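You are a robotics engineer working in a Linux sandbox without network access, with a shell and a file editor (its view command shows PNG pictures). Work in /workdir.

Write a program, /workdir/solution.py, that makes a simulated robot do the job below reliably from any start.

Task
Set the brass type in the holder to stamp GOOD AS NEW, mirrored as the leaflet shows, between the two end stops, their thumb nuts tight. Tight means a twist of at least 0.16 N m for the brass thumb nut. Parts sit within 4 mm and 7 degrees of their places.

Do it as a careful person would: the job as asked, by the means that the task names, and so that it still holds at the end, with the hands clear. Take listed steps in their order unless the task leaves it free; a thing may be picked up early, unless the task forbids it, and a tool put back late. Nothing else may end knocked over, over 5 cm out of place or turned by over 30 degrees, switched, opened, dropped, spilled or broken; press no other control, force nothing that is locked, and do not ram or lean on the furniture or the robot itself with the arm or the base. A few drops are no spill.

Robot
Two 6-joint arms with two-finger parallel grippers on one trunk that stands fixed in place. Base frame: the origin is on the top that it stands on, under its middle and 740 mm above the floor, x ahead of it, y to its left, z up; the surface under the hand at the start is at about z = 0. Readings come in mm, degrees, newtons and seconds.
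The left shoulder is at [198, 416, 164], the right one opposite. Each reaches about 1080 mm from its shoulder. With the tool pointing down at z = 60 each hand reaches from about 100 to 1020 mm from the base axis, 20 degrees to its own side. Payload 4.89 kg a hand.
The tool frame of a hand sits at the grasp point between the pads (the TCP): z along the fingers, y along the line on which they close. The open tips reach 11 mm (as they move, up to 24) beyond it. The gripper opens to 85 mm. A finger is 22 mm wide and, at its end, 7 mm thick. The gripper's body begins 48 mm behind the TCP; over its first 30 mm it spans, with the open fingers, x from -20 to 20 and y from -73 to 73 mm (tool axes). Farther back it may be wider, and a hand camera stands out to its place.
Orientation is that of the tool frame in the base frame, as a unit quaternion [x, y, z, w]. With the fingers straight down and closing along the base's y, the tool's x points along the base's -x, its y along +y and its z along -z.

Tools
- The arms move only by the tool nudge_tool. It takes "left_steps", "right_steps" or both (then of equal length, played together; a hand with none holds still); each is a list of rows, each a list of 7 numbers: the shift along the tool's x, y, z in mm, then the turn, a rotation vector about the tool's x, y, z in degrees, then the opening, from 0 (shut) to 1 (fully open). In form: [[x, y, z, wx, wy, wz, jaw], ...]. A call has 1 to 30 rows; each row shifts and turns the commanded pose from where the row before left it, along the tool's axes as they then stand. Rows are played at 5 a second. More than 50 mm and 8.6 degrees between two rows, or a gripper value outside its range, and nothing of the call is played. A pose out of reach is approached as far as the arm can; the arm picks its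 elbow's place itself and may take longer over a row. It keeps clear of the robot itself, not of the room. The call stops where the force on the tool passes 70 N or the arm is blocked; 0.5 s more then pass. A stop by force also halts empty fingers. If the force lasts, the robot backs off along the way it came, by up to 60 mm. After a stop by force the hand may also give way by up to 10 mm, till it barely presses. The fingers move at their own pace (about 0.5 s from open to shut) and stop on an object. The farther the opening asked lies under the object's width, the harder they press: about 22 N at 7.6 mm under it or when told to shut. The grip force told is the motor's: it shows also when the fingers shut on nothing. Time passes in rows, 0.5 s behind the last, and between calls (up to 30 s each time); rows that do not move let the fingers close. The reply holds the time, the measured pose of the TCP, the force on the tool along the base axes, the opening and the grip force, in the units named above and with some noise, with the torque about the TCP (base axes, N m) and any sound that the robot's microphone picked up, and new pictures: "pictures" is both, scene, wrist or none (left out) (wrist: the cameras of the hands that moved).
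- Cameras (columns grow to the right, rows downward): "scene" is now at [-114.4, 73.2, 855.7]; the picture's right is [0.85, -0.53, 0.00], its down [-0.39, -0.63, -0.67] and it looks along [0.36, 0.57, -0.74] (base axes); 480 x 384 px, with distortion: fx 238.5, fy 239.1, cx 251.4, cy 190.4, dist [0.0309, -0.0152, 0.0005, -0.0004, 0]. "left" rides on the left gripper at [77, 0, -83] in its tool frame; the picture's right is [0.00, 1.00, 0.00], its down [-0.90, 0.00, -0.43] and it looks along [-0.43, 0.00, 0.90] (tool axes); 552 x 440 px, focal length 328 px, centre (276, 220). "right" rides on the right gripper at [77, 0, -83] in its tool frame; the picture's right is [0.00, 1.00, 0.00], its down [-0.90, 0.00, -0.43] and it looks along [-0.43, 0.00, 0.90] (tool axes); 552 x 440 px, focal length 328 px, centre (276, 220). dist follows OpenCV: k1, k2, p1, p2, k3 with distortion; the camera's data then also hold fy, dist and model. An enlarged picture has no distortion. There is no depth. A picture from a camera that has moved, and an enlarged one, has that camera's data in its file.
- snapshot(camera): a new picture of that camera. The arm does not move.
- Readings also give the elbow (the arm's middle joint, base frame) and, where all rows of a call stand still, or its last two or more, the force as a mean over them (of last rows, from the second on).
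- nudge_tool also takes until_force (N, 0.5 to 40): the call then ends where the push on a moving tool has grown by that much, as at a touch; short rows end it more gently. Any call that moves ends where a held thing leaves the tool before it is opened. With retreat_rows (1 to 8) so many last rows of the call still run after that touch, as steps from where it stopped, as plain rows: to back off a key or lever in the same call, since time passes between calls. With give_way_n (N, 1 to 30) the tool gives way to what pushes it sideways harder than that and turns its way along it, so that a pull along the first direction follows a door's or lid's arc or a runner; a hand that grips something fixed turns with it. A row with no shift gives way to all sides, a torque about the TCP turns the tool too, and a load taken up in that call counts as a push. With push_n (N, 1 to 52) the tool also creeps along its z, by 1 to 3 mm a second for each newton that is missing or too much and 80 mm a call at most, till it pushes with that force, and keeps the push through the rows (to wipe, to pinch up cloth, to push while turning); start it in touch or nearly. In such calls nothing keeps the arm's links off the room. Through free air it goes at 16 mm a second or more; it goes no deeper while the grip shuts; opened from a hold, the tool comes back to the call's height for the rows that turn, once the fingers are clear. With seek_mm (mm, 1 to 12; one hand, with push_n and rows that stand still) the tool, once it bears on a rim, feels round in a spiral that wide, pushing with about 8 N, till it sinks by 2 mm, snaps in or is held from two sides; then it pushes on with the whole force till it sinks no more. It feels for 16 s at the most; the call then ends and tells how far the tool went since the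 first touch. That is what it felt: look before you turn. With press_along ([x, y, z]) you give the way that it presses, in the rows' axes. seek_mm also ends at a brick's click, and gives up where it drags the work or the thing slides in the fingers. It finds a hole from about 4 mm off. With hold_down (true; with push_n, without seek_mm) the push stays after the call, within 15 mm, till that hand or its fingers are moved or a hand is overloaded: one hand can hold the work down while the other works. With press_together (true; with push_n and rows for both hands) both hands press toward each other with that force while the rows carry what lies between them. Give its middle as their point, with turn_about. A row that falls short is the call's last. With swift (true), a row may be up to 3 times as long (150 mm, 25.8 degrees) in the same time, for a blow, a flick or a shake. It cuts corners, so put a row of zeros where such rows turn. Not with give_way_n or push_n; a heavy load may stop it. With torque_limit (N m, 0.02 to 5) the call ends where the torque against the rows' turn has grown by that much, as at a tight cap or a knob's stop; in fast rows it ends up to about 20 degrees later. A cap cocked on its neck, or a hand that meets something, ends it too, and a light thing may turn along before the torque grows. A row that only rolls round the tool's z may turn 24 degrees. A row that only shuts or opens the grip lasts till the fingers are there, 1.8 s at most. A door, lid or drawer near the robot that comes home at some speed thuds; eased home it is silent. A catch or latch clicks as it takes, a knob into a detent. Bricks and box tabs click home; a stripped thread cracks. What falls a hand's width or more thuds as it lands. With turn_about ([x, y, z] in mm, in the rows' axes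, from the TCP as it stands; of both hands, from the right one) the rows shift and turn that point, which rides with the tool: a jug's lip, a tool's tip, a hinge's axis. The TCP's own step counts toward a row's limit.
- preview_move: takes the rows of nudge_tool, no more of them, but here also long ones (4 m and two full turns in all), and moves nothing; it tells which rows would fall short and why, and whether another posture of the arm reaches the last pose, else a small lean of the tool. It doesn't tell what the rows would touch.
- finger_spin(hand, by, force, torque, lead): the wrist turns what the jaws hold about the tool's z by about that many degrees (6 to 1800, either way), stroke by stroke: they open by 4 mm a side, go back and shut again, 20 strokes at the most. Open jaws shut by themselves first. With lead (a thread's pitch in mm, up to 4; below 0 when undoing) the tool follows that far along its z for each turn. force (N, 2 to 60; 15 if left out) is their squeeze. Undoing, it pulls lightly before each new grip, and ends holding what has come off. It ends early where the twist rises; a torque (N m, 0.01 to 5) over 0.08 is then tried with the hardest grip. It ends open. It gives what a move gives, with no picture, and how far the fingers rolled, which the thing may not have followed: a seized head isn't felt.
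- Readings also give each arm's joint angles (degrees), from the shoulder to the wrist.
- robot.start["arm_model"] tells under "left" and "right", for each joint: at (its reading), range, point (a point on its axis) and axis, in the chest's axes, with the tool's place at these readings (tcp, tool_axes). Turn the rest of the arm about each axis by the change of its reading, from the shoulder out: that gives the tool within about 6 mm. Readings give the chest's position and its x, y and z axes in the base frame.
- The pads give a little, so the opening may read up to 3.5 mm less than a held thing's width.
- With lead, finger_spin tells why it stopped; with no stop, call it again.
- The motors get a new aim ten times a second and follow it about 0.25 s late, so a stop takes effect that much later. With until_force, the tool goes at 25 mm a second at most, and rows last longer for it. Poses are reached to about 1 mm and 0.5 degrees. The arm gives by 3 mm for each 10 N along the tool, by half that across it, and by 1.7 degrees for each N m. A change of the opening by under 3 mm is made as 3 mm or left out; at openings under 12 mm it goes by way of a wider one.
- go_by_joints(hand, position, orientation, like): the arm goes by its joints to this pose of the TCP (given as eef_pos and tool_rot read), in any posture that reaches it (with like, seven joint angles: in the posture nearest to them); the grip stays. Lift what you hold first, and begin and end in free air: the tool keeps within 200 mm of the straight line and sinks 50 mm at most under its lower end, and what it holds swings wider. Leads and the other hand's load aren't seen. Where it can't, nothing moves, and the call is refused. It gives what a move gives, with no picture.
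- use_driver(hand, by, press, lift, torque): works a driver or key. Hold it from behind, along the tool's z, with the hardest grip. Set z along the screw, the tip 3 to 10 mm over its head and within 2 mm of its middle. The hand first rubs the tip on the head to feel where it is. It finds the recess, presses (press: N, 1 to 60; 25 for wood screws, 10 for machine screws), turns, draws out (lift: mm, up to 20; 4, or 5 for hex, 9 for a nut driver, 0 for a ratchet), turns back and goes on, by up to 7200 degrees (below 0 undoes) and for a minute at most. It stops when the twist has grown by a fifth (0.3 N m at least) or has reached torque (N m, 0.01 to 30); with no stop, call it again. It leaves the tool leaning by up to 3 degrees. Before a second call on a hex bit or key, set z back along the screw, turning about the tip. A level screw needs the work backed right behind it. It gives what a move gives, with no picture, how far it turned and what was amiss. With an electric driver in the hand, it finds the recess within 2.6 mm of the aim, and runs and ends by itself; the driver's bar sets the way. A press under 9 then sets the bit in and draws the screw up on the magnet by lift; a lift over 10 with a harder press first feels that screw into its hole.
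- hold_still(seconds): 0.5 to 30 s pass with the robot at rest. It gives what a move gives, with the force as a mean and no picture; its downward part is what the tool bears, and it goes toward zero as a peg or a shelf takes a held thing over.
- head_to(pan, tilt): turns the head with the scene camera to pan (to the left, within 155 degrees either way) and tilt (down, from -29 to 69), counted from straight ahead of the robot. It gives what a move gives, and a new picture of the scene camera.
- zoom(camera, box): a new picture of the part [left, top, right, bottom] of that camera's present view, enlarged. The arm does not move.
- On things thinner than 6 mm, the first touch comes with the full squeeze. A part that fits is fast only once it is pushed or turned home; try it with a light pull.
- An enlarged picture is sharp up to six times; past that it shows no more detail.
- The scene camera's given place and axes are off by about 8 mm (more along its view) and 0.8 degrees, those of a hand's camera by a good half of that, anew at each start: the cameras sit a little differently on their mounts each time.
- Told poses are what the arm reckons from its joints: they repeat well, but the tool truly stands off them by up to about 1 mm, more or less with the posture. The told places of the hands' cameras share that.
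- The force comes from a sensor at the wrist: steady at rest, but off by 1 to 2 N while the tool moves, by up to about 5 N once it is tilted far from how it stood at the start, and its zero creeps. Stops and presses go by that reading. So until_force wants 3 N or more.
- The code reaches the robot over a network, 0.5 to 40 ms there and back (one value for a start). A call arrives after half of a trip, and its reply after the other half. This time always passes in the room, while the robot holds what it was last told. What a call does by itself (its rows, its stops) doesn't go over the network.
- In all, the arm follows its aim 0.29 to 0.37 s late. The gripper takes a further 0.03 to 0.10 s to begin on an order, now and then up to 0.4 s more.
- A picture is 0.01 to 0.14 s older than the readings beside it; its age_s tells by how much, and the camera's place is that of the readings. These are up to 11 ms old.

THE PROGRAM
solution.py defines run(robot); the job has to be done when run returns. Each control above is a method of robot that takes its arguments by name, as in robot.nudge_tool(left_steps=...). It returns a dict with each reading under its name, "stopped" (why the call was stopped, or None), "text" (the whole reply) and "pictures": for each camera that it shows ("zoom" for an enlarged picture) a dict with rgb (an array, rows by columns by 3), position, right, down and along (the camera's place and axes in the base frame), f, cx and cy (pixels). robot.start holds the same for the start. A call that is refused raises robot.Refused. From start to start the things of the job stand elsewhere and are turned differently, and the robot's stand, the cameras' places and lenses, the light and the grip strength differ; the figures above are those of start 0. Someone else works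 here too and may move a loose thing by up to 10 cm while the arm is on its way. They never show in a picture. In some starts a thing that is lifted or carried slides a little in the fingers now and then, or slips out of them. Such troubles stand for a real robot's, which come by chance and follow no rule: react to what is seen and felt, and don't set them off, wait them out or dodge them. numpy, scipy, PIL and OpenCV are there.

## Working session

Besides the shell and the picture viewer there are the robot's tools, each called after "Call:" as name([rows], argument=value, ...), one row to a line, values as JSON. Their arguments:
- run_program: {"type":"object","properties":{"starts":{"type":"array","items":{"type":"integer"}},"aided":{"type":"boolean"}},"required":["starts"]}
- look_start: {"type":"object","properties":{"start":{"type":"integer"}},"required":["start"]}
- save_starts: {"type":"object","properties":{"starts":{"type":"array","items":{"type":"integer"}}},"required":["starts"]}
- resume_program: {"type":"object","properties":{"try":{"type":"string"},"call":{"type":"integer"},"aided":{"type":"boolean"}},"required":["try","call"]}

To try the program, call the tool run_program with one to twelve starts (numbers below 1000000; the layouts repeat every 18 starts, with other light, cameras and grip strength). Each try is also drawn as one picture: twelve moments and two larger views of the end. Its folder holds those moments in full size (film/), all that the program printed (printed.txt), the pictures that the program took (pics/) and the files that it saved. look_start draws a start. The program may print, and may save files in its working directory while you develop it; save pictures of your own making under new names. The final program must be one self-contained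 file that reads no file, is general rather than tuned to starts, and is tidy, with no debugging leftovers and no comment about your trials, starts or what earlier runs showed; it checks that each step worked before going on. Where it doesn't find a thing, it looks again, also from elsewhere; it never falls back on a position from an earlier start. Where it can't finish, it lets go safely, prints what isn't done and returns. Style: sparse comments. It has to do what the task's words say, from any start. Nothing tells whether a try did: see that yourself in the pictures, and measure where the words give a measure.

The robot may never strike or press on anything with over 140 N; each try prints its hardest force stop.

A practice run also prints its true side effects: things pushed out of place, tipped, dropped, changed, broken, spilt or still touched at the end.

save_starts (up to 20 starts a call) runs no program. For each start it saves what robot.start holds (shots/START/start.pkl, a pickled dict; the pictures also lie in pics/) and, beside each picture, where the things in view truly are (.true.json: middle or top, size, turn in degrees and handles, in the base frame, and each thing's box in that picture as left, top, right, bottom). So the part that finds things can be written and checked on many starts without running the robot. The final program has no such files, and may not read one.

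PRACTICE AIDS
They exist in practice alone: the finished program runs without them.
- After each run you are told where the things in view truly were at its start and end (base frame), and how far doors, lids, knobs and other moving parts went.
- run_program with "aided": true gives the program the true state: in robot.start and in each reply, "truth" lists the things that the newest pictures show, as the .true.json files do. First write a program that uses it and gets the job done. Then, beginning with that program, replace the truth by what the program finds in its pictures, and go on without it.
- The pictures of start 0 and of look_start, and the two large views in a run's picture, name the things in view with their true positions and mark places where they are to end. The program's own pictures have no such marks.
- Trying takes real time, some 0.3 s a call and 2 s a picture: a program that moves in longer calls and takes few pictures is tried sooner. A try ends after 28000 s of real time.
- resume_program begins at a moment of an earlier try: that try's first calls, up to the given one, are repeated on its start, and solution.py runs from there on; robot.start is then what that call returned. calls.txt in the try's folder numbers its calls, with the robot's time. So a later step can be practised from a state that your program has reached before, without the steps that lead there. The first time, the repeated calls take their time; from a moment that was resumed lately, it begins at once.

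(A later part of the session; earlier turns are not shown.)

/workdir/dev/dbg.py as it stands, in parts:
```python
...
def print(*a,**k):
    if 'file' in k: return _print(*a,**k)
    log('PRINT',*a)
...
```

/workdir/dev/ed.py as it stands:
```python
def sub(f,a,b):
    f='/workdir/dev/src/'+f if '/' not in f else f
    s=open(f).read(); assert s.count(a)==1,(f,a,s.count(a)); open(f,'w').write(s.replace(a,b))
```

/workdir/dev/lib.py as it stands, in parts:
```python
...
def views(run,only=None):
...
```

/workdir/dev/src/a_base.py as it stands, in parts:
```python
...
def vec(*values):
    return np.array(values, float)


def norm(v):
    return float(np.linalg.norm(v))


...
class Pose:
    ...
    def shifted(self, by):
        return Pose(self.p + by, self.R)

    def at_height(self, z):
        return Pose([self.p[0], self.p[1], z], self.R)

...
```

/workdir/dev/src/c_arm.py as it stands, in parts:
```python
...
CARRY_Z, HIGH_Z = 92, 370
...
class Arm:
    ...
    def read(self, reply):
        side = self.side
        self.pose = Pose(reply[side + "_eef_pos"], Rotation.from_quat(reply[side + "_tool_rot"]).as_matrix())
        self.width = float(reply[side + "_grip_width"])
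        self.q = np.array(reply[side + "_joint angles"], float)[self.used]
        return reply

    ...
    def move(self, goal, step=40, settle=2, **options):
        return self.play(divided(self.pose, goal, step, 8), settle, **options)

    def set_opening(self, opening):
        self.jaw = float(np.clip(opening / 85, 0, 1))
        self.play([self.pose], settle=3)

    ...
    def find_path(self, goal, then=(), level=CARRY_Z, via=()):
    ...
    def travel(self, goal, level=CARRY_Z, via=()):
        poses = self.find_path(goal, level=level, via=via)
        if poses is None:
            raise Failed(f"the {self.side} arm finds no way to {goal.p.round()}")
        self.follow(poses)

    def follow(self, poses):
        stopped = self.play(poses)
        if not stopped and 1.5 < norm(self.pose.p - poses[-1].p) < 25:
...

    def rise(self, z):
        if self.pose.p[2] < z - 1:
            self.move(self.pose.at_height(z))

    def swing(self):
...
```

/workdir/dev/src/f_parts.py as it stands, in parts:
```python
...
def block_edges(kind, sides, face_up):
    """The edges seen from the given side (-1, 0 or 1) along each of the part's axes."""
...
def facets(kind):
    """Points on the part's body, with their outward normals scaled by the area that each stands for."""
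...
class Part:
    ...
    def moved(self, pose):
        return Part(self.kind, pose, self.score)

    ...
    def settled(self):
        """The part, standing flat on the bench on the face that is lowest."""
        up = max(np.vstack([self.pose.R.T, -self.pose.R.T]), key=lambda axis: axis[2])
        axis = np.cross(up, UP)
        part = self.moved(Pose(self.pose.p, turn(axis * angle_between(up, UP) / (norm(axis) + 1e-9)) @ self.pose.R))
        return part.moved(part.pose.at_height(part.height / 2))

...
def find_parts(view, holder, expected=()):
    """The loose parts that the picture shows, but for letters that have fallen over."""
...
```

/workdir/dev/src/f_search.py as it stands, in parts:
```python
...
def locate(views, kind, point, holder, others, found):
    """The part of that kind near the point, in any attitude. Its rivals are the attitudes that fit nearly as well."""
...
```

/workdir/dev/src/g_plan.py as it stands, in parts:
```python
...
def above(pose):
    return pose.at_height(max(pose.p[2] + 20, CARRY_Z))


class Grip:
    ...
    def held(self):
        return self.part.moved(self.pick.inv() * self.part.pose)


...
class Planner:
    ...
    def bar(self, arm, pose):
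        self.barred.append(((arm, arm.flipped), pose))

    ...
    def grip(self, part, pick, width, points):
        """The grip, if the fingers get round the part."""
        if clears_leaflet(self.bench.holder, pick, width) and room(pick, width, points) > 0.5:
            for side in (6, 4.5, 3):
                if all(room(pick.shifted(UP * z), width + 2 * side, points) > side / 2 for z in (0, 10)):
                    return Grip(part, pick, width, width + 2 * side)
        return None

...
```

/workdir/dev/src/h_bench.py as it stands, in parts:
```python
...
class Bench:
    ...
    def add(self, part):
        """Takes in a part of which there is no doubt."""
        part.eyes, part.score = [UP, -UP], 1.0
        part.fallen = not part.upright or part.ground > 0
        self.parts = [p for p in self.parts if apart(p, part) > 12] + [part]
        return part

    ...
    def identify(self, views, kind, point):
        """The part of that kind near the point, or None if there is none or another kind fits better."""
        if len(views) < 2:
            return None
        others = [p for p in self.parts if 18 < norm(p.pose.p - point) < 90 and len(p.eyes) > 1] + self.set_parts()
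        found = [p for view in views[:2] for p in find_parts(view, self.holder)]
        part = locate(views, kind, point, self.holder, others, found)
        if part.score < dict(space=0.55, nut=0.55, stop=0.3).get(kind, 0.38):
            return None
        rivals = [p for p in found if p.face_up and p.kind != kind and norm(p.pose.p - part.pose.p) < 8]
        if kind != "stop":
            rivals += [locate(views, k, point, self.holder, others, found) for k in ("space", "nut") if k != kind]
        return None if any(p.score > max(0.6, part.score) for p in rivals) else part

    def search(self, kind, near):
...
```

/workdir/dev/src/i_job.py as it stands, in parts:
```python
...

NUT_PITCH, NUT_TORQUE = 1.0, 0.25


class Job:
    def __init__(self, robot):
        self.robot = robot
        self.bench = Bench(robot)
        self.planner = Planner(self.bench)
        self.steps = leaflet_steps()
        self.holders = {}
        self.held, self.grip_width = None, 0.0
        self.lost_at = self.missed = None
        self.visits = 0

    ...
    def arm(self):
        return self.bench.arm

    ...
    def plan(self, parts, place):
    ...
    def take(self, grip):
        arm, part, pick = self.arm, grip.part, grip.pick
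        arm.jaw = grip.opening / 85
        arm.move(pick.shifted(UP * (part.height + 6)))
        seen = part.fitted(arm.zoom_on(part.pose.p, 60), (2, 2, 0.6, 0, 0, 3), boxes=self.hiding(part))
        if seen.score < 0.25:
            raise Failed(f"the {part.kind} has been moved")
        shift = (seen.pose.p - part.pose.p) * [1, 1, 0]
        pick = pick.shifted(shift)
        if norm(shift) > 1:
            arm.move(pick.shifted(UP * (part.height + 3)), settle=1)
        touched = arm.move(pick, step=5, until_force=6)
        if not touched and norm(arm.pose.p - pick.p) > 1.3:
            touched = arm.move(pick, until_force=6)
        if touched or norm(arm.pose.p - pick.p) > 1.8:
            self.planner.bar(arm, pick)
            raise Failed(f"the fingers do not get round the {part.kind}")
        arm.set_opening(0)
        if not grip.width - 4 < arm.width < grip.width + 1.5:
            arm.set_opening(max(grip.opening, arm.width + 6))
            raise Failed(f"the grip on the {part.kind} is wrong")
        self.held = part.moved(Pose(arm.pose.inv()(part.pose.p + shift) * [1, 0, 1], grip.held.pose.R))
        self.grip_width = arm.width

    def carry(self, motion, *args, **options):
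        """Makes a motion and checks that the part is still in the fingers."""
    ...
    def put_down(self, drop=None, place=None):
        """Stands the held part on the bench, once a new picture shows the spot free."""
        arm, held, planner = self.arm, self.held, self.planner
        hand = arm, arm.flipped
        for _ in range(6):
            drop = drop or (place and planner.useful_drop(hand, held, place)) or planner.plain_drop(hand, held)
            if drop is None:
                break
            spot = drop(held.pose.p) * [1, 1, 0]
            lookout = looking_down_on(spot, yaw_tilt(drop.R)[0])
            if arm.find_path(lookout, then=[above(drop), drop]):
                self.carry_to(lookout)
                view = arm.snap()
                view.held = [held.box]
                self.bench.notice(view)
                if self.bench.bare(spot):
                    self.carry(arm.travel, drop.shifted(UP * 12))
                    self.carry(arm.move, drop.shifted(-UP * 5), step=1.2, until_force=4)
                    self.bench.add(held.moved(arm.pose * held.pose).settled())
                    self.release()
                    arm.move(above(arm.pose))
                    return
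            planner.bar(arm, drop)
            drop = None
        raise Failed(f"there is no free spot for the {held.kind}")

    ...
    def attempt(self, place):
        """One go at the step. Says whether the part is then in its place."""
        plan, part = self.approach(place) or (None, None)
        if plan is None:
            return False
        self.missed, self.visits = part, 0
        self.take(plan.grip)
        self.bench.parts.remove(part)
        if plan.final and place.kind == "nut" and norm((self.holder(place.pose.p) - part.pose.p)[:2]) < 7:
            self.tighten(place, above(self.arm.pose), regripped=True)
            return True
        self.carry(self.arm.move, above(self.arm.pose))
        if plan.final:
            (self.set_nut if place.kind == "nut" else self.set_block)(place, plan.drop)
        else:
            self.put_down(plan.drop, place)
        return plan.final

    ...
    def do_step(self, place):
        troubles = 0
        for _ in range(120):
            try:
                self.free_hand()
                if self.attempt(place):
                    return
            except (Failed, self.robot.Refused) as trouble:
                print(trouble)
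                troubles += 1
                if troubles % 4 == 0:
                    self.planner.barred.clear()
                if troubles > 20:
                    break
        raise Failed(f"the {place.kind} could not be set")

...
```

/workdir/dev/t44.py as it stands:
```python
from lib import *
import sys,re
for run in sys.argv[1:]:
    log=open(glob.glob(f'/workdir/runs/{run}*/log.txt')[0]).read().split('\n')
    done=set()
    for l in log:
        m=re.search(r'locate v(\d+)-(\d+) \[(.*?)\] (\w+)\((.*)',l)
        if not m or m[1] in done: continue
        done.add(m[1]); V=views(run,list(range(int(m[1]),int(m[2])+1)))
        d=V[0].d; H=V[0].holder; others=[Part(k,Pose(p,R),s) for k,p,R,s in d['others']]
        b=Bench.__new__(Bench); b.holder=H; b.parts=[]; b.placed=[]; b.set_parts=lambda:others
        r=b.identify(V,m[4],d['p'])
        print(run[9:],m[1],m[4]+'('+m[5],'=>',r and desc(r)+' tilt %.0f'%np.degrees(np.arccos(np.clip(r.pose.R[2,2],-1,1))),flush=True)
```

```bash
cd /workdir/dev; python3 - <<'E'
from ed import sub
sub('c_arm.py','''        self.width = float(reply[side + "_grip_width"])
''','''        self.width, self.time = float(reply[side + "_grip_width"]), reply["t"]
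''')
sub('c_arm.py','''        poses = self.find_path(goal, level=level, via=via)
        if poses is None:
            raise''','''        poses = self.find_path(goal, level=level, via=via)
        if poses is None and norm(self.from_base()) < 250:
            self.rise(CARRY_Z)
            self.move(self.pose.shifted(self.from_base() * (260 / norm(self.from_base()) - 1)))
            poses = self.find_path(goal, level=level, via=via)
        if poses is None:
            raise''')
sub('c_arm.py','''    def rise(self, z):
        if self.pose.p[2] < z - 1:
            self.move(self.pose.at_height(z))
''','''    def from_base(self):
        """The level way from the nearer arm's base to the tool."""
        return min((vec(*(self.pose.p[:2] - self.base * [1, s]), 0) for s in (1, -1)), key=norm)

    def rise(self, z):
        """Straight up or, where the robot refuses that close to itself, at a slant."""
        for slant in (0, 6, 20, 40):
            if self.pose.p[2] < z - 2:
                self.move(self.pose.at_height(z).shifted(self.from_base() * slant / norm(self.from_base())))
''')
sub('h_bench.py','''        rivals = [p for p in found if p.face_up and p.kind != kind and norm(p.pose.p - part.pose.p) < 8]
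        if kind != "stop":
            rivals += [locate(views, k, point, self.holder, others, found) for k in ("space", "nut") if k != kind]
        return None if any(p.score > max(0.6, part.score) for p in rivals) else part
''','''        point = part.pose.p
        found = [p for p in found if norm(p.pose.p - point) < 10]
        rivals = [p for p in found if p.face_up and p.kind != kind]
        if kind != "stop":
            rivals += [locate(views, k, point, self.holder, others, found) for k in ("space", "nut") if k != kind]
        beaten = any(p.score > max(0.6, part.score) and norm(p.pose.p - point) < 10 for p in rivals)
        return None if beaten else part
''')
s=open('src/i_job.py').read().replace('self.missed','self.doubted'); open('src/i_job.py','w').write(s)
sub('i_job.py','''        if not grip.width - 4 < arm.width < grip.width + 1.5:
            arm.set_opening(max(grip.opening, arm.width + 6))
''','''        if not grip.width - 4 < arm.width < grip.width + (1.5 if part.upright else 3):
            arm.set_opening(max(grip.opening, arm.width + 6))
            self.planner.bar(arm, pick)
''')
sub('i_job.py','''                    self.bench.add(held.moved(arm.pose * held.pose).settled())
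''','''                    part = self.bench.add(held.moved(arm.pose * held.pose).settled())
                    self.doubted = None if part.upright else part
''')
sub('i_job.py','''        troubles = 0
        for _ in range(120):
''','''        troubles, deadline = 0, self.arm.time + STEP_SECONDS
        for _ in range(120):
''')
sub('i_job.py','''                if troubles > 20:
''','''                if troubles > 20 or self.arm.time > deadline:
''')
sub('i_job.py','''NUT_PITCH, NUT_TORQUE = 1.0, 0.25
''','''NUT_PITCH, NUT_TORQUE = 1.0, 0.25
STEP_SECONDS = 1500
''')
sub('i_job.py','''        self.carry(self.arm.move, above(self.arm.pose))
        if plan.final:''','''        self.carry(self.arm.rise, above(self.arm.pose).p[2])
        if plan.final:''')
E
cat x7.py; cat > t47.py <<'E'
import lib,sys,numpy as np
from lib import views
for run in sys.argv[1:]:
    V=[v for v in views(run,['look_over','look_at']) if v.holder is not None and any(p.face_up for p in v.found)][::2][:14]; R={}
    for rel in (2.5,2.0):
        lib.RELIEF=rel; lib.block_edges.cache_clear(); lib.facets.cache_clear()
        R[rel]=[p for v in V for p in lib.find_parts(v,v.holder) if p.face_up]
    print(run,*['%.1f: n%d s%.3f z%.2f'%(k,len(x),np.mean([p.score for p in x]),np.median([p.pose.p[2] for p in x])) for k,x in R.items()],flush=True)
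E
timeout 500 python3 t47.py 034_start137 034_start140 034_start141 034_start134; cat > t44b.py <<'E'
exec(open('t44.py').read().replace("if not m or m[1] in done","if not m or len(done)>=5 or m[1] in done"))
E
timeout 200 python3 t44b.py 034_start136 | cut -c1-130
```

```text
_do2=Job.do_step
def do2(self,place):
    if place is self.steps[1]:
        b=self.bench; nuts=b.candidates('nut')
        for n in nuts[1:]: b.parts.remove(n)
        b.add(nuts[0].reversed()); log('FORCED nut flip')
    return _do2(self,place)
Job.do_step=do2
SLIP=0.04; RNG=np.random.default_rng(23)
034_start137 2.5: n44 s0.861 z19.63 2.0: n44 s0.864 z19.60
034_start140 2.5: n42 s0.661 z19.57 2.0: n43 s0.662 z19.58
034_start141 2.5: n43 s0.848 z19.60 2.0: n43 s0.844 z19.53
034_start134 2.5: n40 s0.735 z19.65 2.0: n40 s0.751 z19.62
136 54 G(191.2,313.5,17.5|-195 h20 s0.72) tilt 92 => G(191,314,17.5|-168 h19 s0.81) tilt 90
136 75 O(125.6,-49.1,10.7|-269 h21 s0.66) tilt 91 => O(126,-49,10.6|-269 h21 s0.85) tilt 90
136 82 O(125.5,-49.0,11.1|-269 h21 s0.67) tilt 90 => O(125,-49,11.0|-269 h21 s0.79) tilt 90
136 108 space(432.4,-231.1,17.4|-219 h19 s0.74) tilt 0 => space(432,-231,17.4|-219 h19 s0.74) tilt 0
136 129 A(364.4,62.7,11.5|90 h23 s0.85) tilt 180 => A(364,63,11.6|90 h23 s0.85) tilt 180
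```

```bash
cd /workdir/dev; ls; cat mk.sh; cat dbg.py; wc -l src/*
```

```text
ba0.py
cal.py
cal_008_start2.pkl
cal_008_start5.pkl
cal_008_start8.pkl
dbg.py
ed.py
ends.py
final_029.py
fing.py
fing2.py
geo.py
gly.pkl
gly.py
gly2.py
gly3.py
glyphs.txt
lg.sh
lib.py
loc_a.txt
loc_b.txt
m1.png
m2.png
mk.sh
mont.py
o1.txt
o2.txt
polys.pkl
show.py
src
src_bak_024
src_bak_027
src_bak_032
t1.py
t10.py
t11.py
t12.py
t13.py
t14.py
t15.py
t16.py
t17.py
t18.py
t19.py
t2.py
t20.py
t21.py
t22.py
t23.py
t24.py
t25.py
t26.py
t27.py
t28.py
t3.py
t4.py
t40.py
t41.py
t42.py
t43.py
t44.py
t44b.py
t45.py
t46.py
t47.py
t5.py
t6.py
t7.py
t8.py
t9.py
v.py
x0.py
x1.py
x2.py
x3.py
x4.py
x5.py
x6.py
x7.py
x8.py
x9.py
#!/bin/sh
cd /workdir/dev; if [ "$1" = final ]; then cat src/*.py > ../solution.py; else cat src/*.py dbg.py $1 > ../solution.py; fi; python3 -m py_compile ../solution.py; wc -l ../solution.py


import pickle, time, traceback, sys
VIEWS=[]; LOG=open('log.txt','w'); NOW={'t':0,'step':''}
def log(*a):
    print('%4.0f'%NOW['t'],*[np.round(x,1) if isinstance(x,(np.ndarray,float)) else x for x in a],file=LOG,flush=True)
def desc(p): return '%s(%.1f,%.1f,%.1f|%.0f h%.0f s%.2f)'%(p.kind,*p.pose.p,p.pose.yaw,p.height,p.score) if p else 'None'
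def pdesc(p): return '(%.1f,%.1f,%.1f|%.0f,%.1f)'%(*p.p,*yaw_tilt(p.R))
_vi=View.__init__
def vi(self,picture,arm):
    _vi(self,picture,arm); f=sys._getframe(1); names=[]
    while f: names.append(f.f_code.co_name); f=f.f_back
    tag=next((n for n in names if n in('calibrate','measure_holder','find_holder','look_over','look_at','take','put_down','aim','check','look_round','inspect')),names[2])
    self.n=len(VIEWS)
    VIEWS.append(dict(jpg=cv2.imencode('.png',self.raw)[1],position=self.told.p,right=self.told.R[:,0],down=self.told.R[:,1],along=self.told.R[:,2],f=self.f,cx=self.centre[0]+.5,cy=self.centre[1]+.5,side=arm.side,w=self.opening,tag=tag,mount=arm.mount_error.copy(),white=arm.white.copy(),step=NOW['step'],t=NOW['t'],truth=NOW.get('truth')))
View.__init__=vi
_read=Arm.read
def read(self,reply):
    NOW['t']=reply['t']; self.force=np.array(reply[self.side+'_contact_force'],float)
    if reply.get('stopped') and 'as much as was asked' not in reply['stopped']: log('STOP',reply['stopped'][:200])
    for k in reply:
        if 'sound' in k and reply[k]: log('SOUND',reply[k])
    return _read(self,reply)
Arm.read=read
def hook(owner,name,after):
    f=owner[name] if isinstance(owner,dict) else getattr(owner,name)
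    def g(*a,**k):
        try: r=f(*a,**k)
        except Failed as e:
            if not getattr(e,'told',0): log('FAILED',name,e); e.told=1
            raise
        after(r,*a,**k); return r
    if isinstance(owner,dict): owner[name]=g
    else: setattr(owner,name,g)
def pd(p): return (p.kind,p.pose.p.copy(),p.pose.R.copy(),p.score)
def tagview(v,**k): VIEWS[v.n].update(k)
hook(globals(),'fit_mount',lambda r,v:log('mount',v[0].arm.side,np.round(r[0],2).tolist(),round(r[1],2)))
hook(globals(),'find_parts',lambda r,v,h,*a:tagview(v,found=[pd(p) for p in r],holder=(h.p,h.R),expected=[pd(p) for p in a[0]] if a else []))
hook(Bench,'measure_holder',lambda r,s:log('holder',r,s.holder.p,s.holder.yaw))
hook(Bench,'survey',lambda r,s,w,st: log('survey',*[desc(p)+'%d'%len(p.eyes) for p in s.parts]))
hook(Arm,'park',lambda r,s:log('parked',s.side))
hook(Planner,'bar',lambda r,s,a,p:log('bar',a.side,pdesc(p)))
hook(Planner,'plan',lambda r,s,*a:log('plan',r[0].arm.side,'F'*r[0].flipped,pdesc(r[0].grip.pick),r[0].grip.opening,'->',pdesc(r[0].drop),'' if r[0].final else 'DETOUR'))
hook(Job,'look_at',lambda r,s,p:log('look v%d'%(len(VIEWS)-1),desc(p),'->',desc(r)))
hook(Job,'take',lambda r,s,p:(log('took v%d'%(len(VIEWS)-1),s.grip_width,s.held.pose.p,'s%.2f'%NOW['fit'].score,NOW['x'][:3]),VIEWS[-1].update(found=[pd(NOW['fit'])])))
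hook(Job,'lower',lambda r,s,t,h:log('lower',r,s.arm.pose.p-t.p,s.arm.force))
hook(Job,'release',lambda r,s:log('released',pdesc(s.arm.pose)))
hook(Job,'refit_holder',lambda r,s,v,h:(log('holder v%d'%v.n,s.holder.p,round(s.holder.yaw,2),'share %.2f'%NOW['share'],NOW['x']),tagview(v,holder=(s.holder.p,s.holder.R))))
hook(Job,'refit_held',lambda r,s,v:(log('held',s.held.pose.p,'s%.2f'%r.score,NOW['x']),tagview(v,found=[pd(r)])))
hook(Job,'seated',lambda r,s,p,v:((r or VIEWS[v.n]['tag']=='check') and log('check v%d'%v.n,r,desc(NOW['fit']),NOW['x']),tagview(v,found=VIEWS[v.n].get('found',[])+[pd(NOW['fit'])],holder=(s.holder.p,s.holder.R))))
hook(globals(),'locate',lambda r,vs,k,p,h,o,f:(log('locate v%d-%d'%(vs[0].n,vs[-1].n),p,desc(r),'tilt %.0f'%np.degrees(np.arccos(np.clip(r.pose.R[2,2],-1,1)))),[tagview(v,found=VIEWS[v.n].get('found') or [pd(r)],holder=(h.p,h.R),p=p,others=[pd(q) for q in o]) for v in vs]))
hook(Bench,'search',lambda r,s,k,n:log('search',k,n,'->',desc(r)))
hook(Job,'seek',lambda r,s:log('seek',s.arm.pose.p))
hook(globals(),'fit_edges',lambda r,*a:NOW.update(share=r[1],x=r[0]))
hook(Part,'fitted',lambda r,*a,**k:NOW.update(fit=r))
hook(Arm,'move',lambda r,s,g,*a,**k:(g.p[2]<85 and 'M' in FLAGS) and log('   move',np.round(s.pose.p-g.p,1).tolist(),round(g.p[2],1),bool(r),s.force))
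FLAGS=''
SLIP=0.0
_rows=Arm.rows
RNG=np.random.default_rng(5)
def rows(self,poses):
    r=_rows(self,poses); job=NOW.get('job')
    if SLIP and job and job.held and sys._getframe(1).f_code.co_name=='play':
        for i,(row,p) in enumerate(zip(r,poses)):
            if p.p[2]>80 and RNG.random()<SLIP*(norm(row[:3])+3)/100:
                for q in r[i:i+2]: q[6]=0.5
                del r[i+2:]; r+=[[0,0,0,0,0,0,0]]*5; log('FORCED DROP',p.p); break
    return r
Arm.rows=rows
_do=Job.do_step
def do(self,place):
    NOW['job']=self; NOW['step']='%d%s'%(self.steps.index(place),place.kind); log('== step',NOW['step']); return _do(self,place)
Job.do_step=do
_print=print
def print(*a,**k):
    if 'file' in k: return _print(*a,**k)
    log('PRINT',*a)
_run=run
def run(robot):
    t=time.time()
    try: _run(robot)
    except BaseException: _print(traceback.format_exc()[-100:]); log(traceback.format_exc())
    finally: pickle.dump(VIEWS,open('views.pkl','wb')); log('end real',time.time()-t,len(VIEWS))
   78 src/a_base.py
  263 src/b_view.py
  248 src/c_arm.py
   85 src/d_holder.py
   78 src/e_calib.py
  371 src/f_parts.py
   82 src/f_search.py
  235 src/g_plan.py
  238 src/h_bench.py
  430 src/i_job.py
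 2108 total
```

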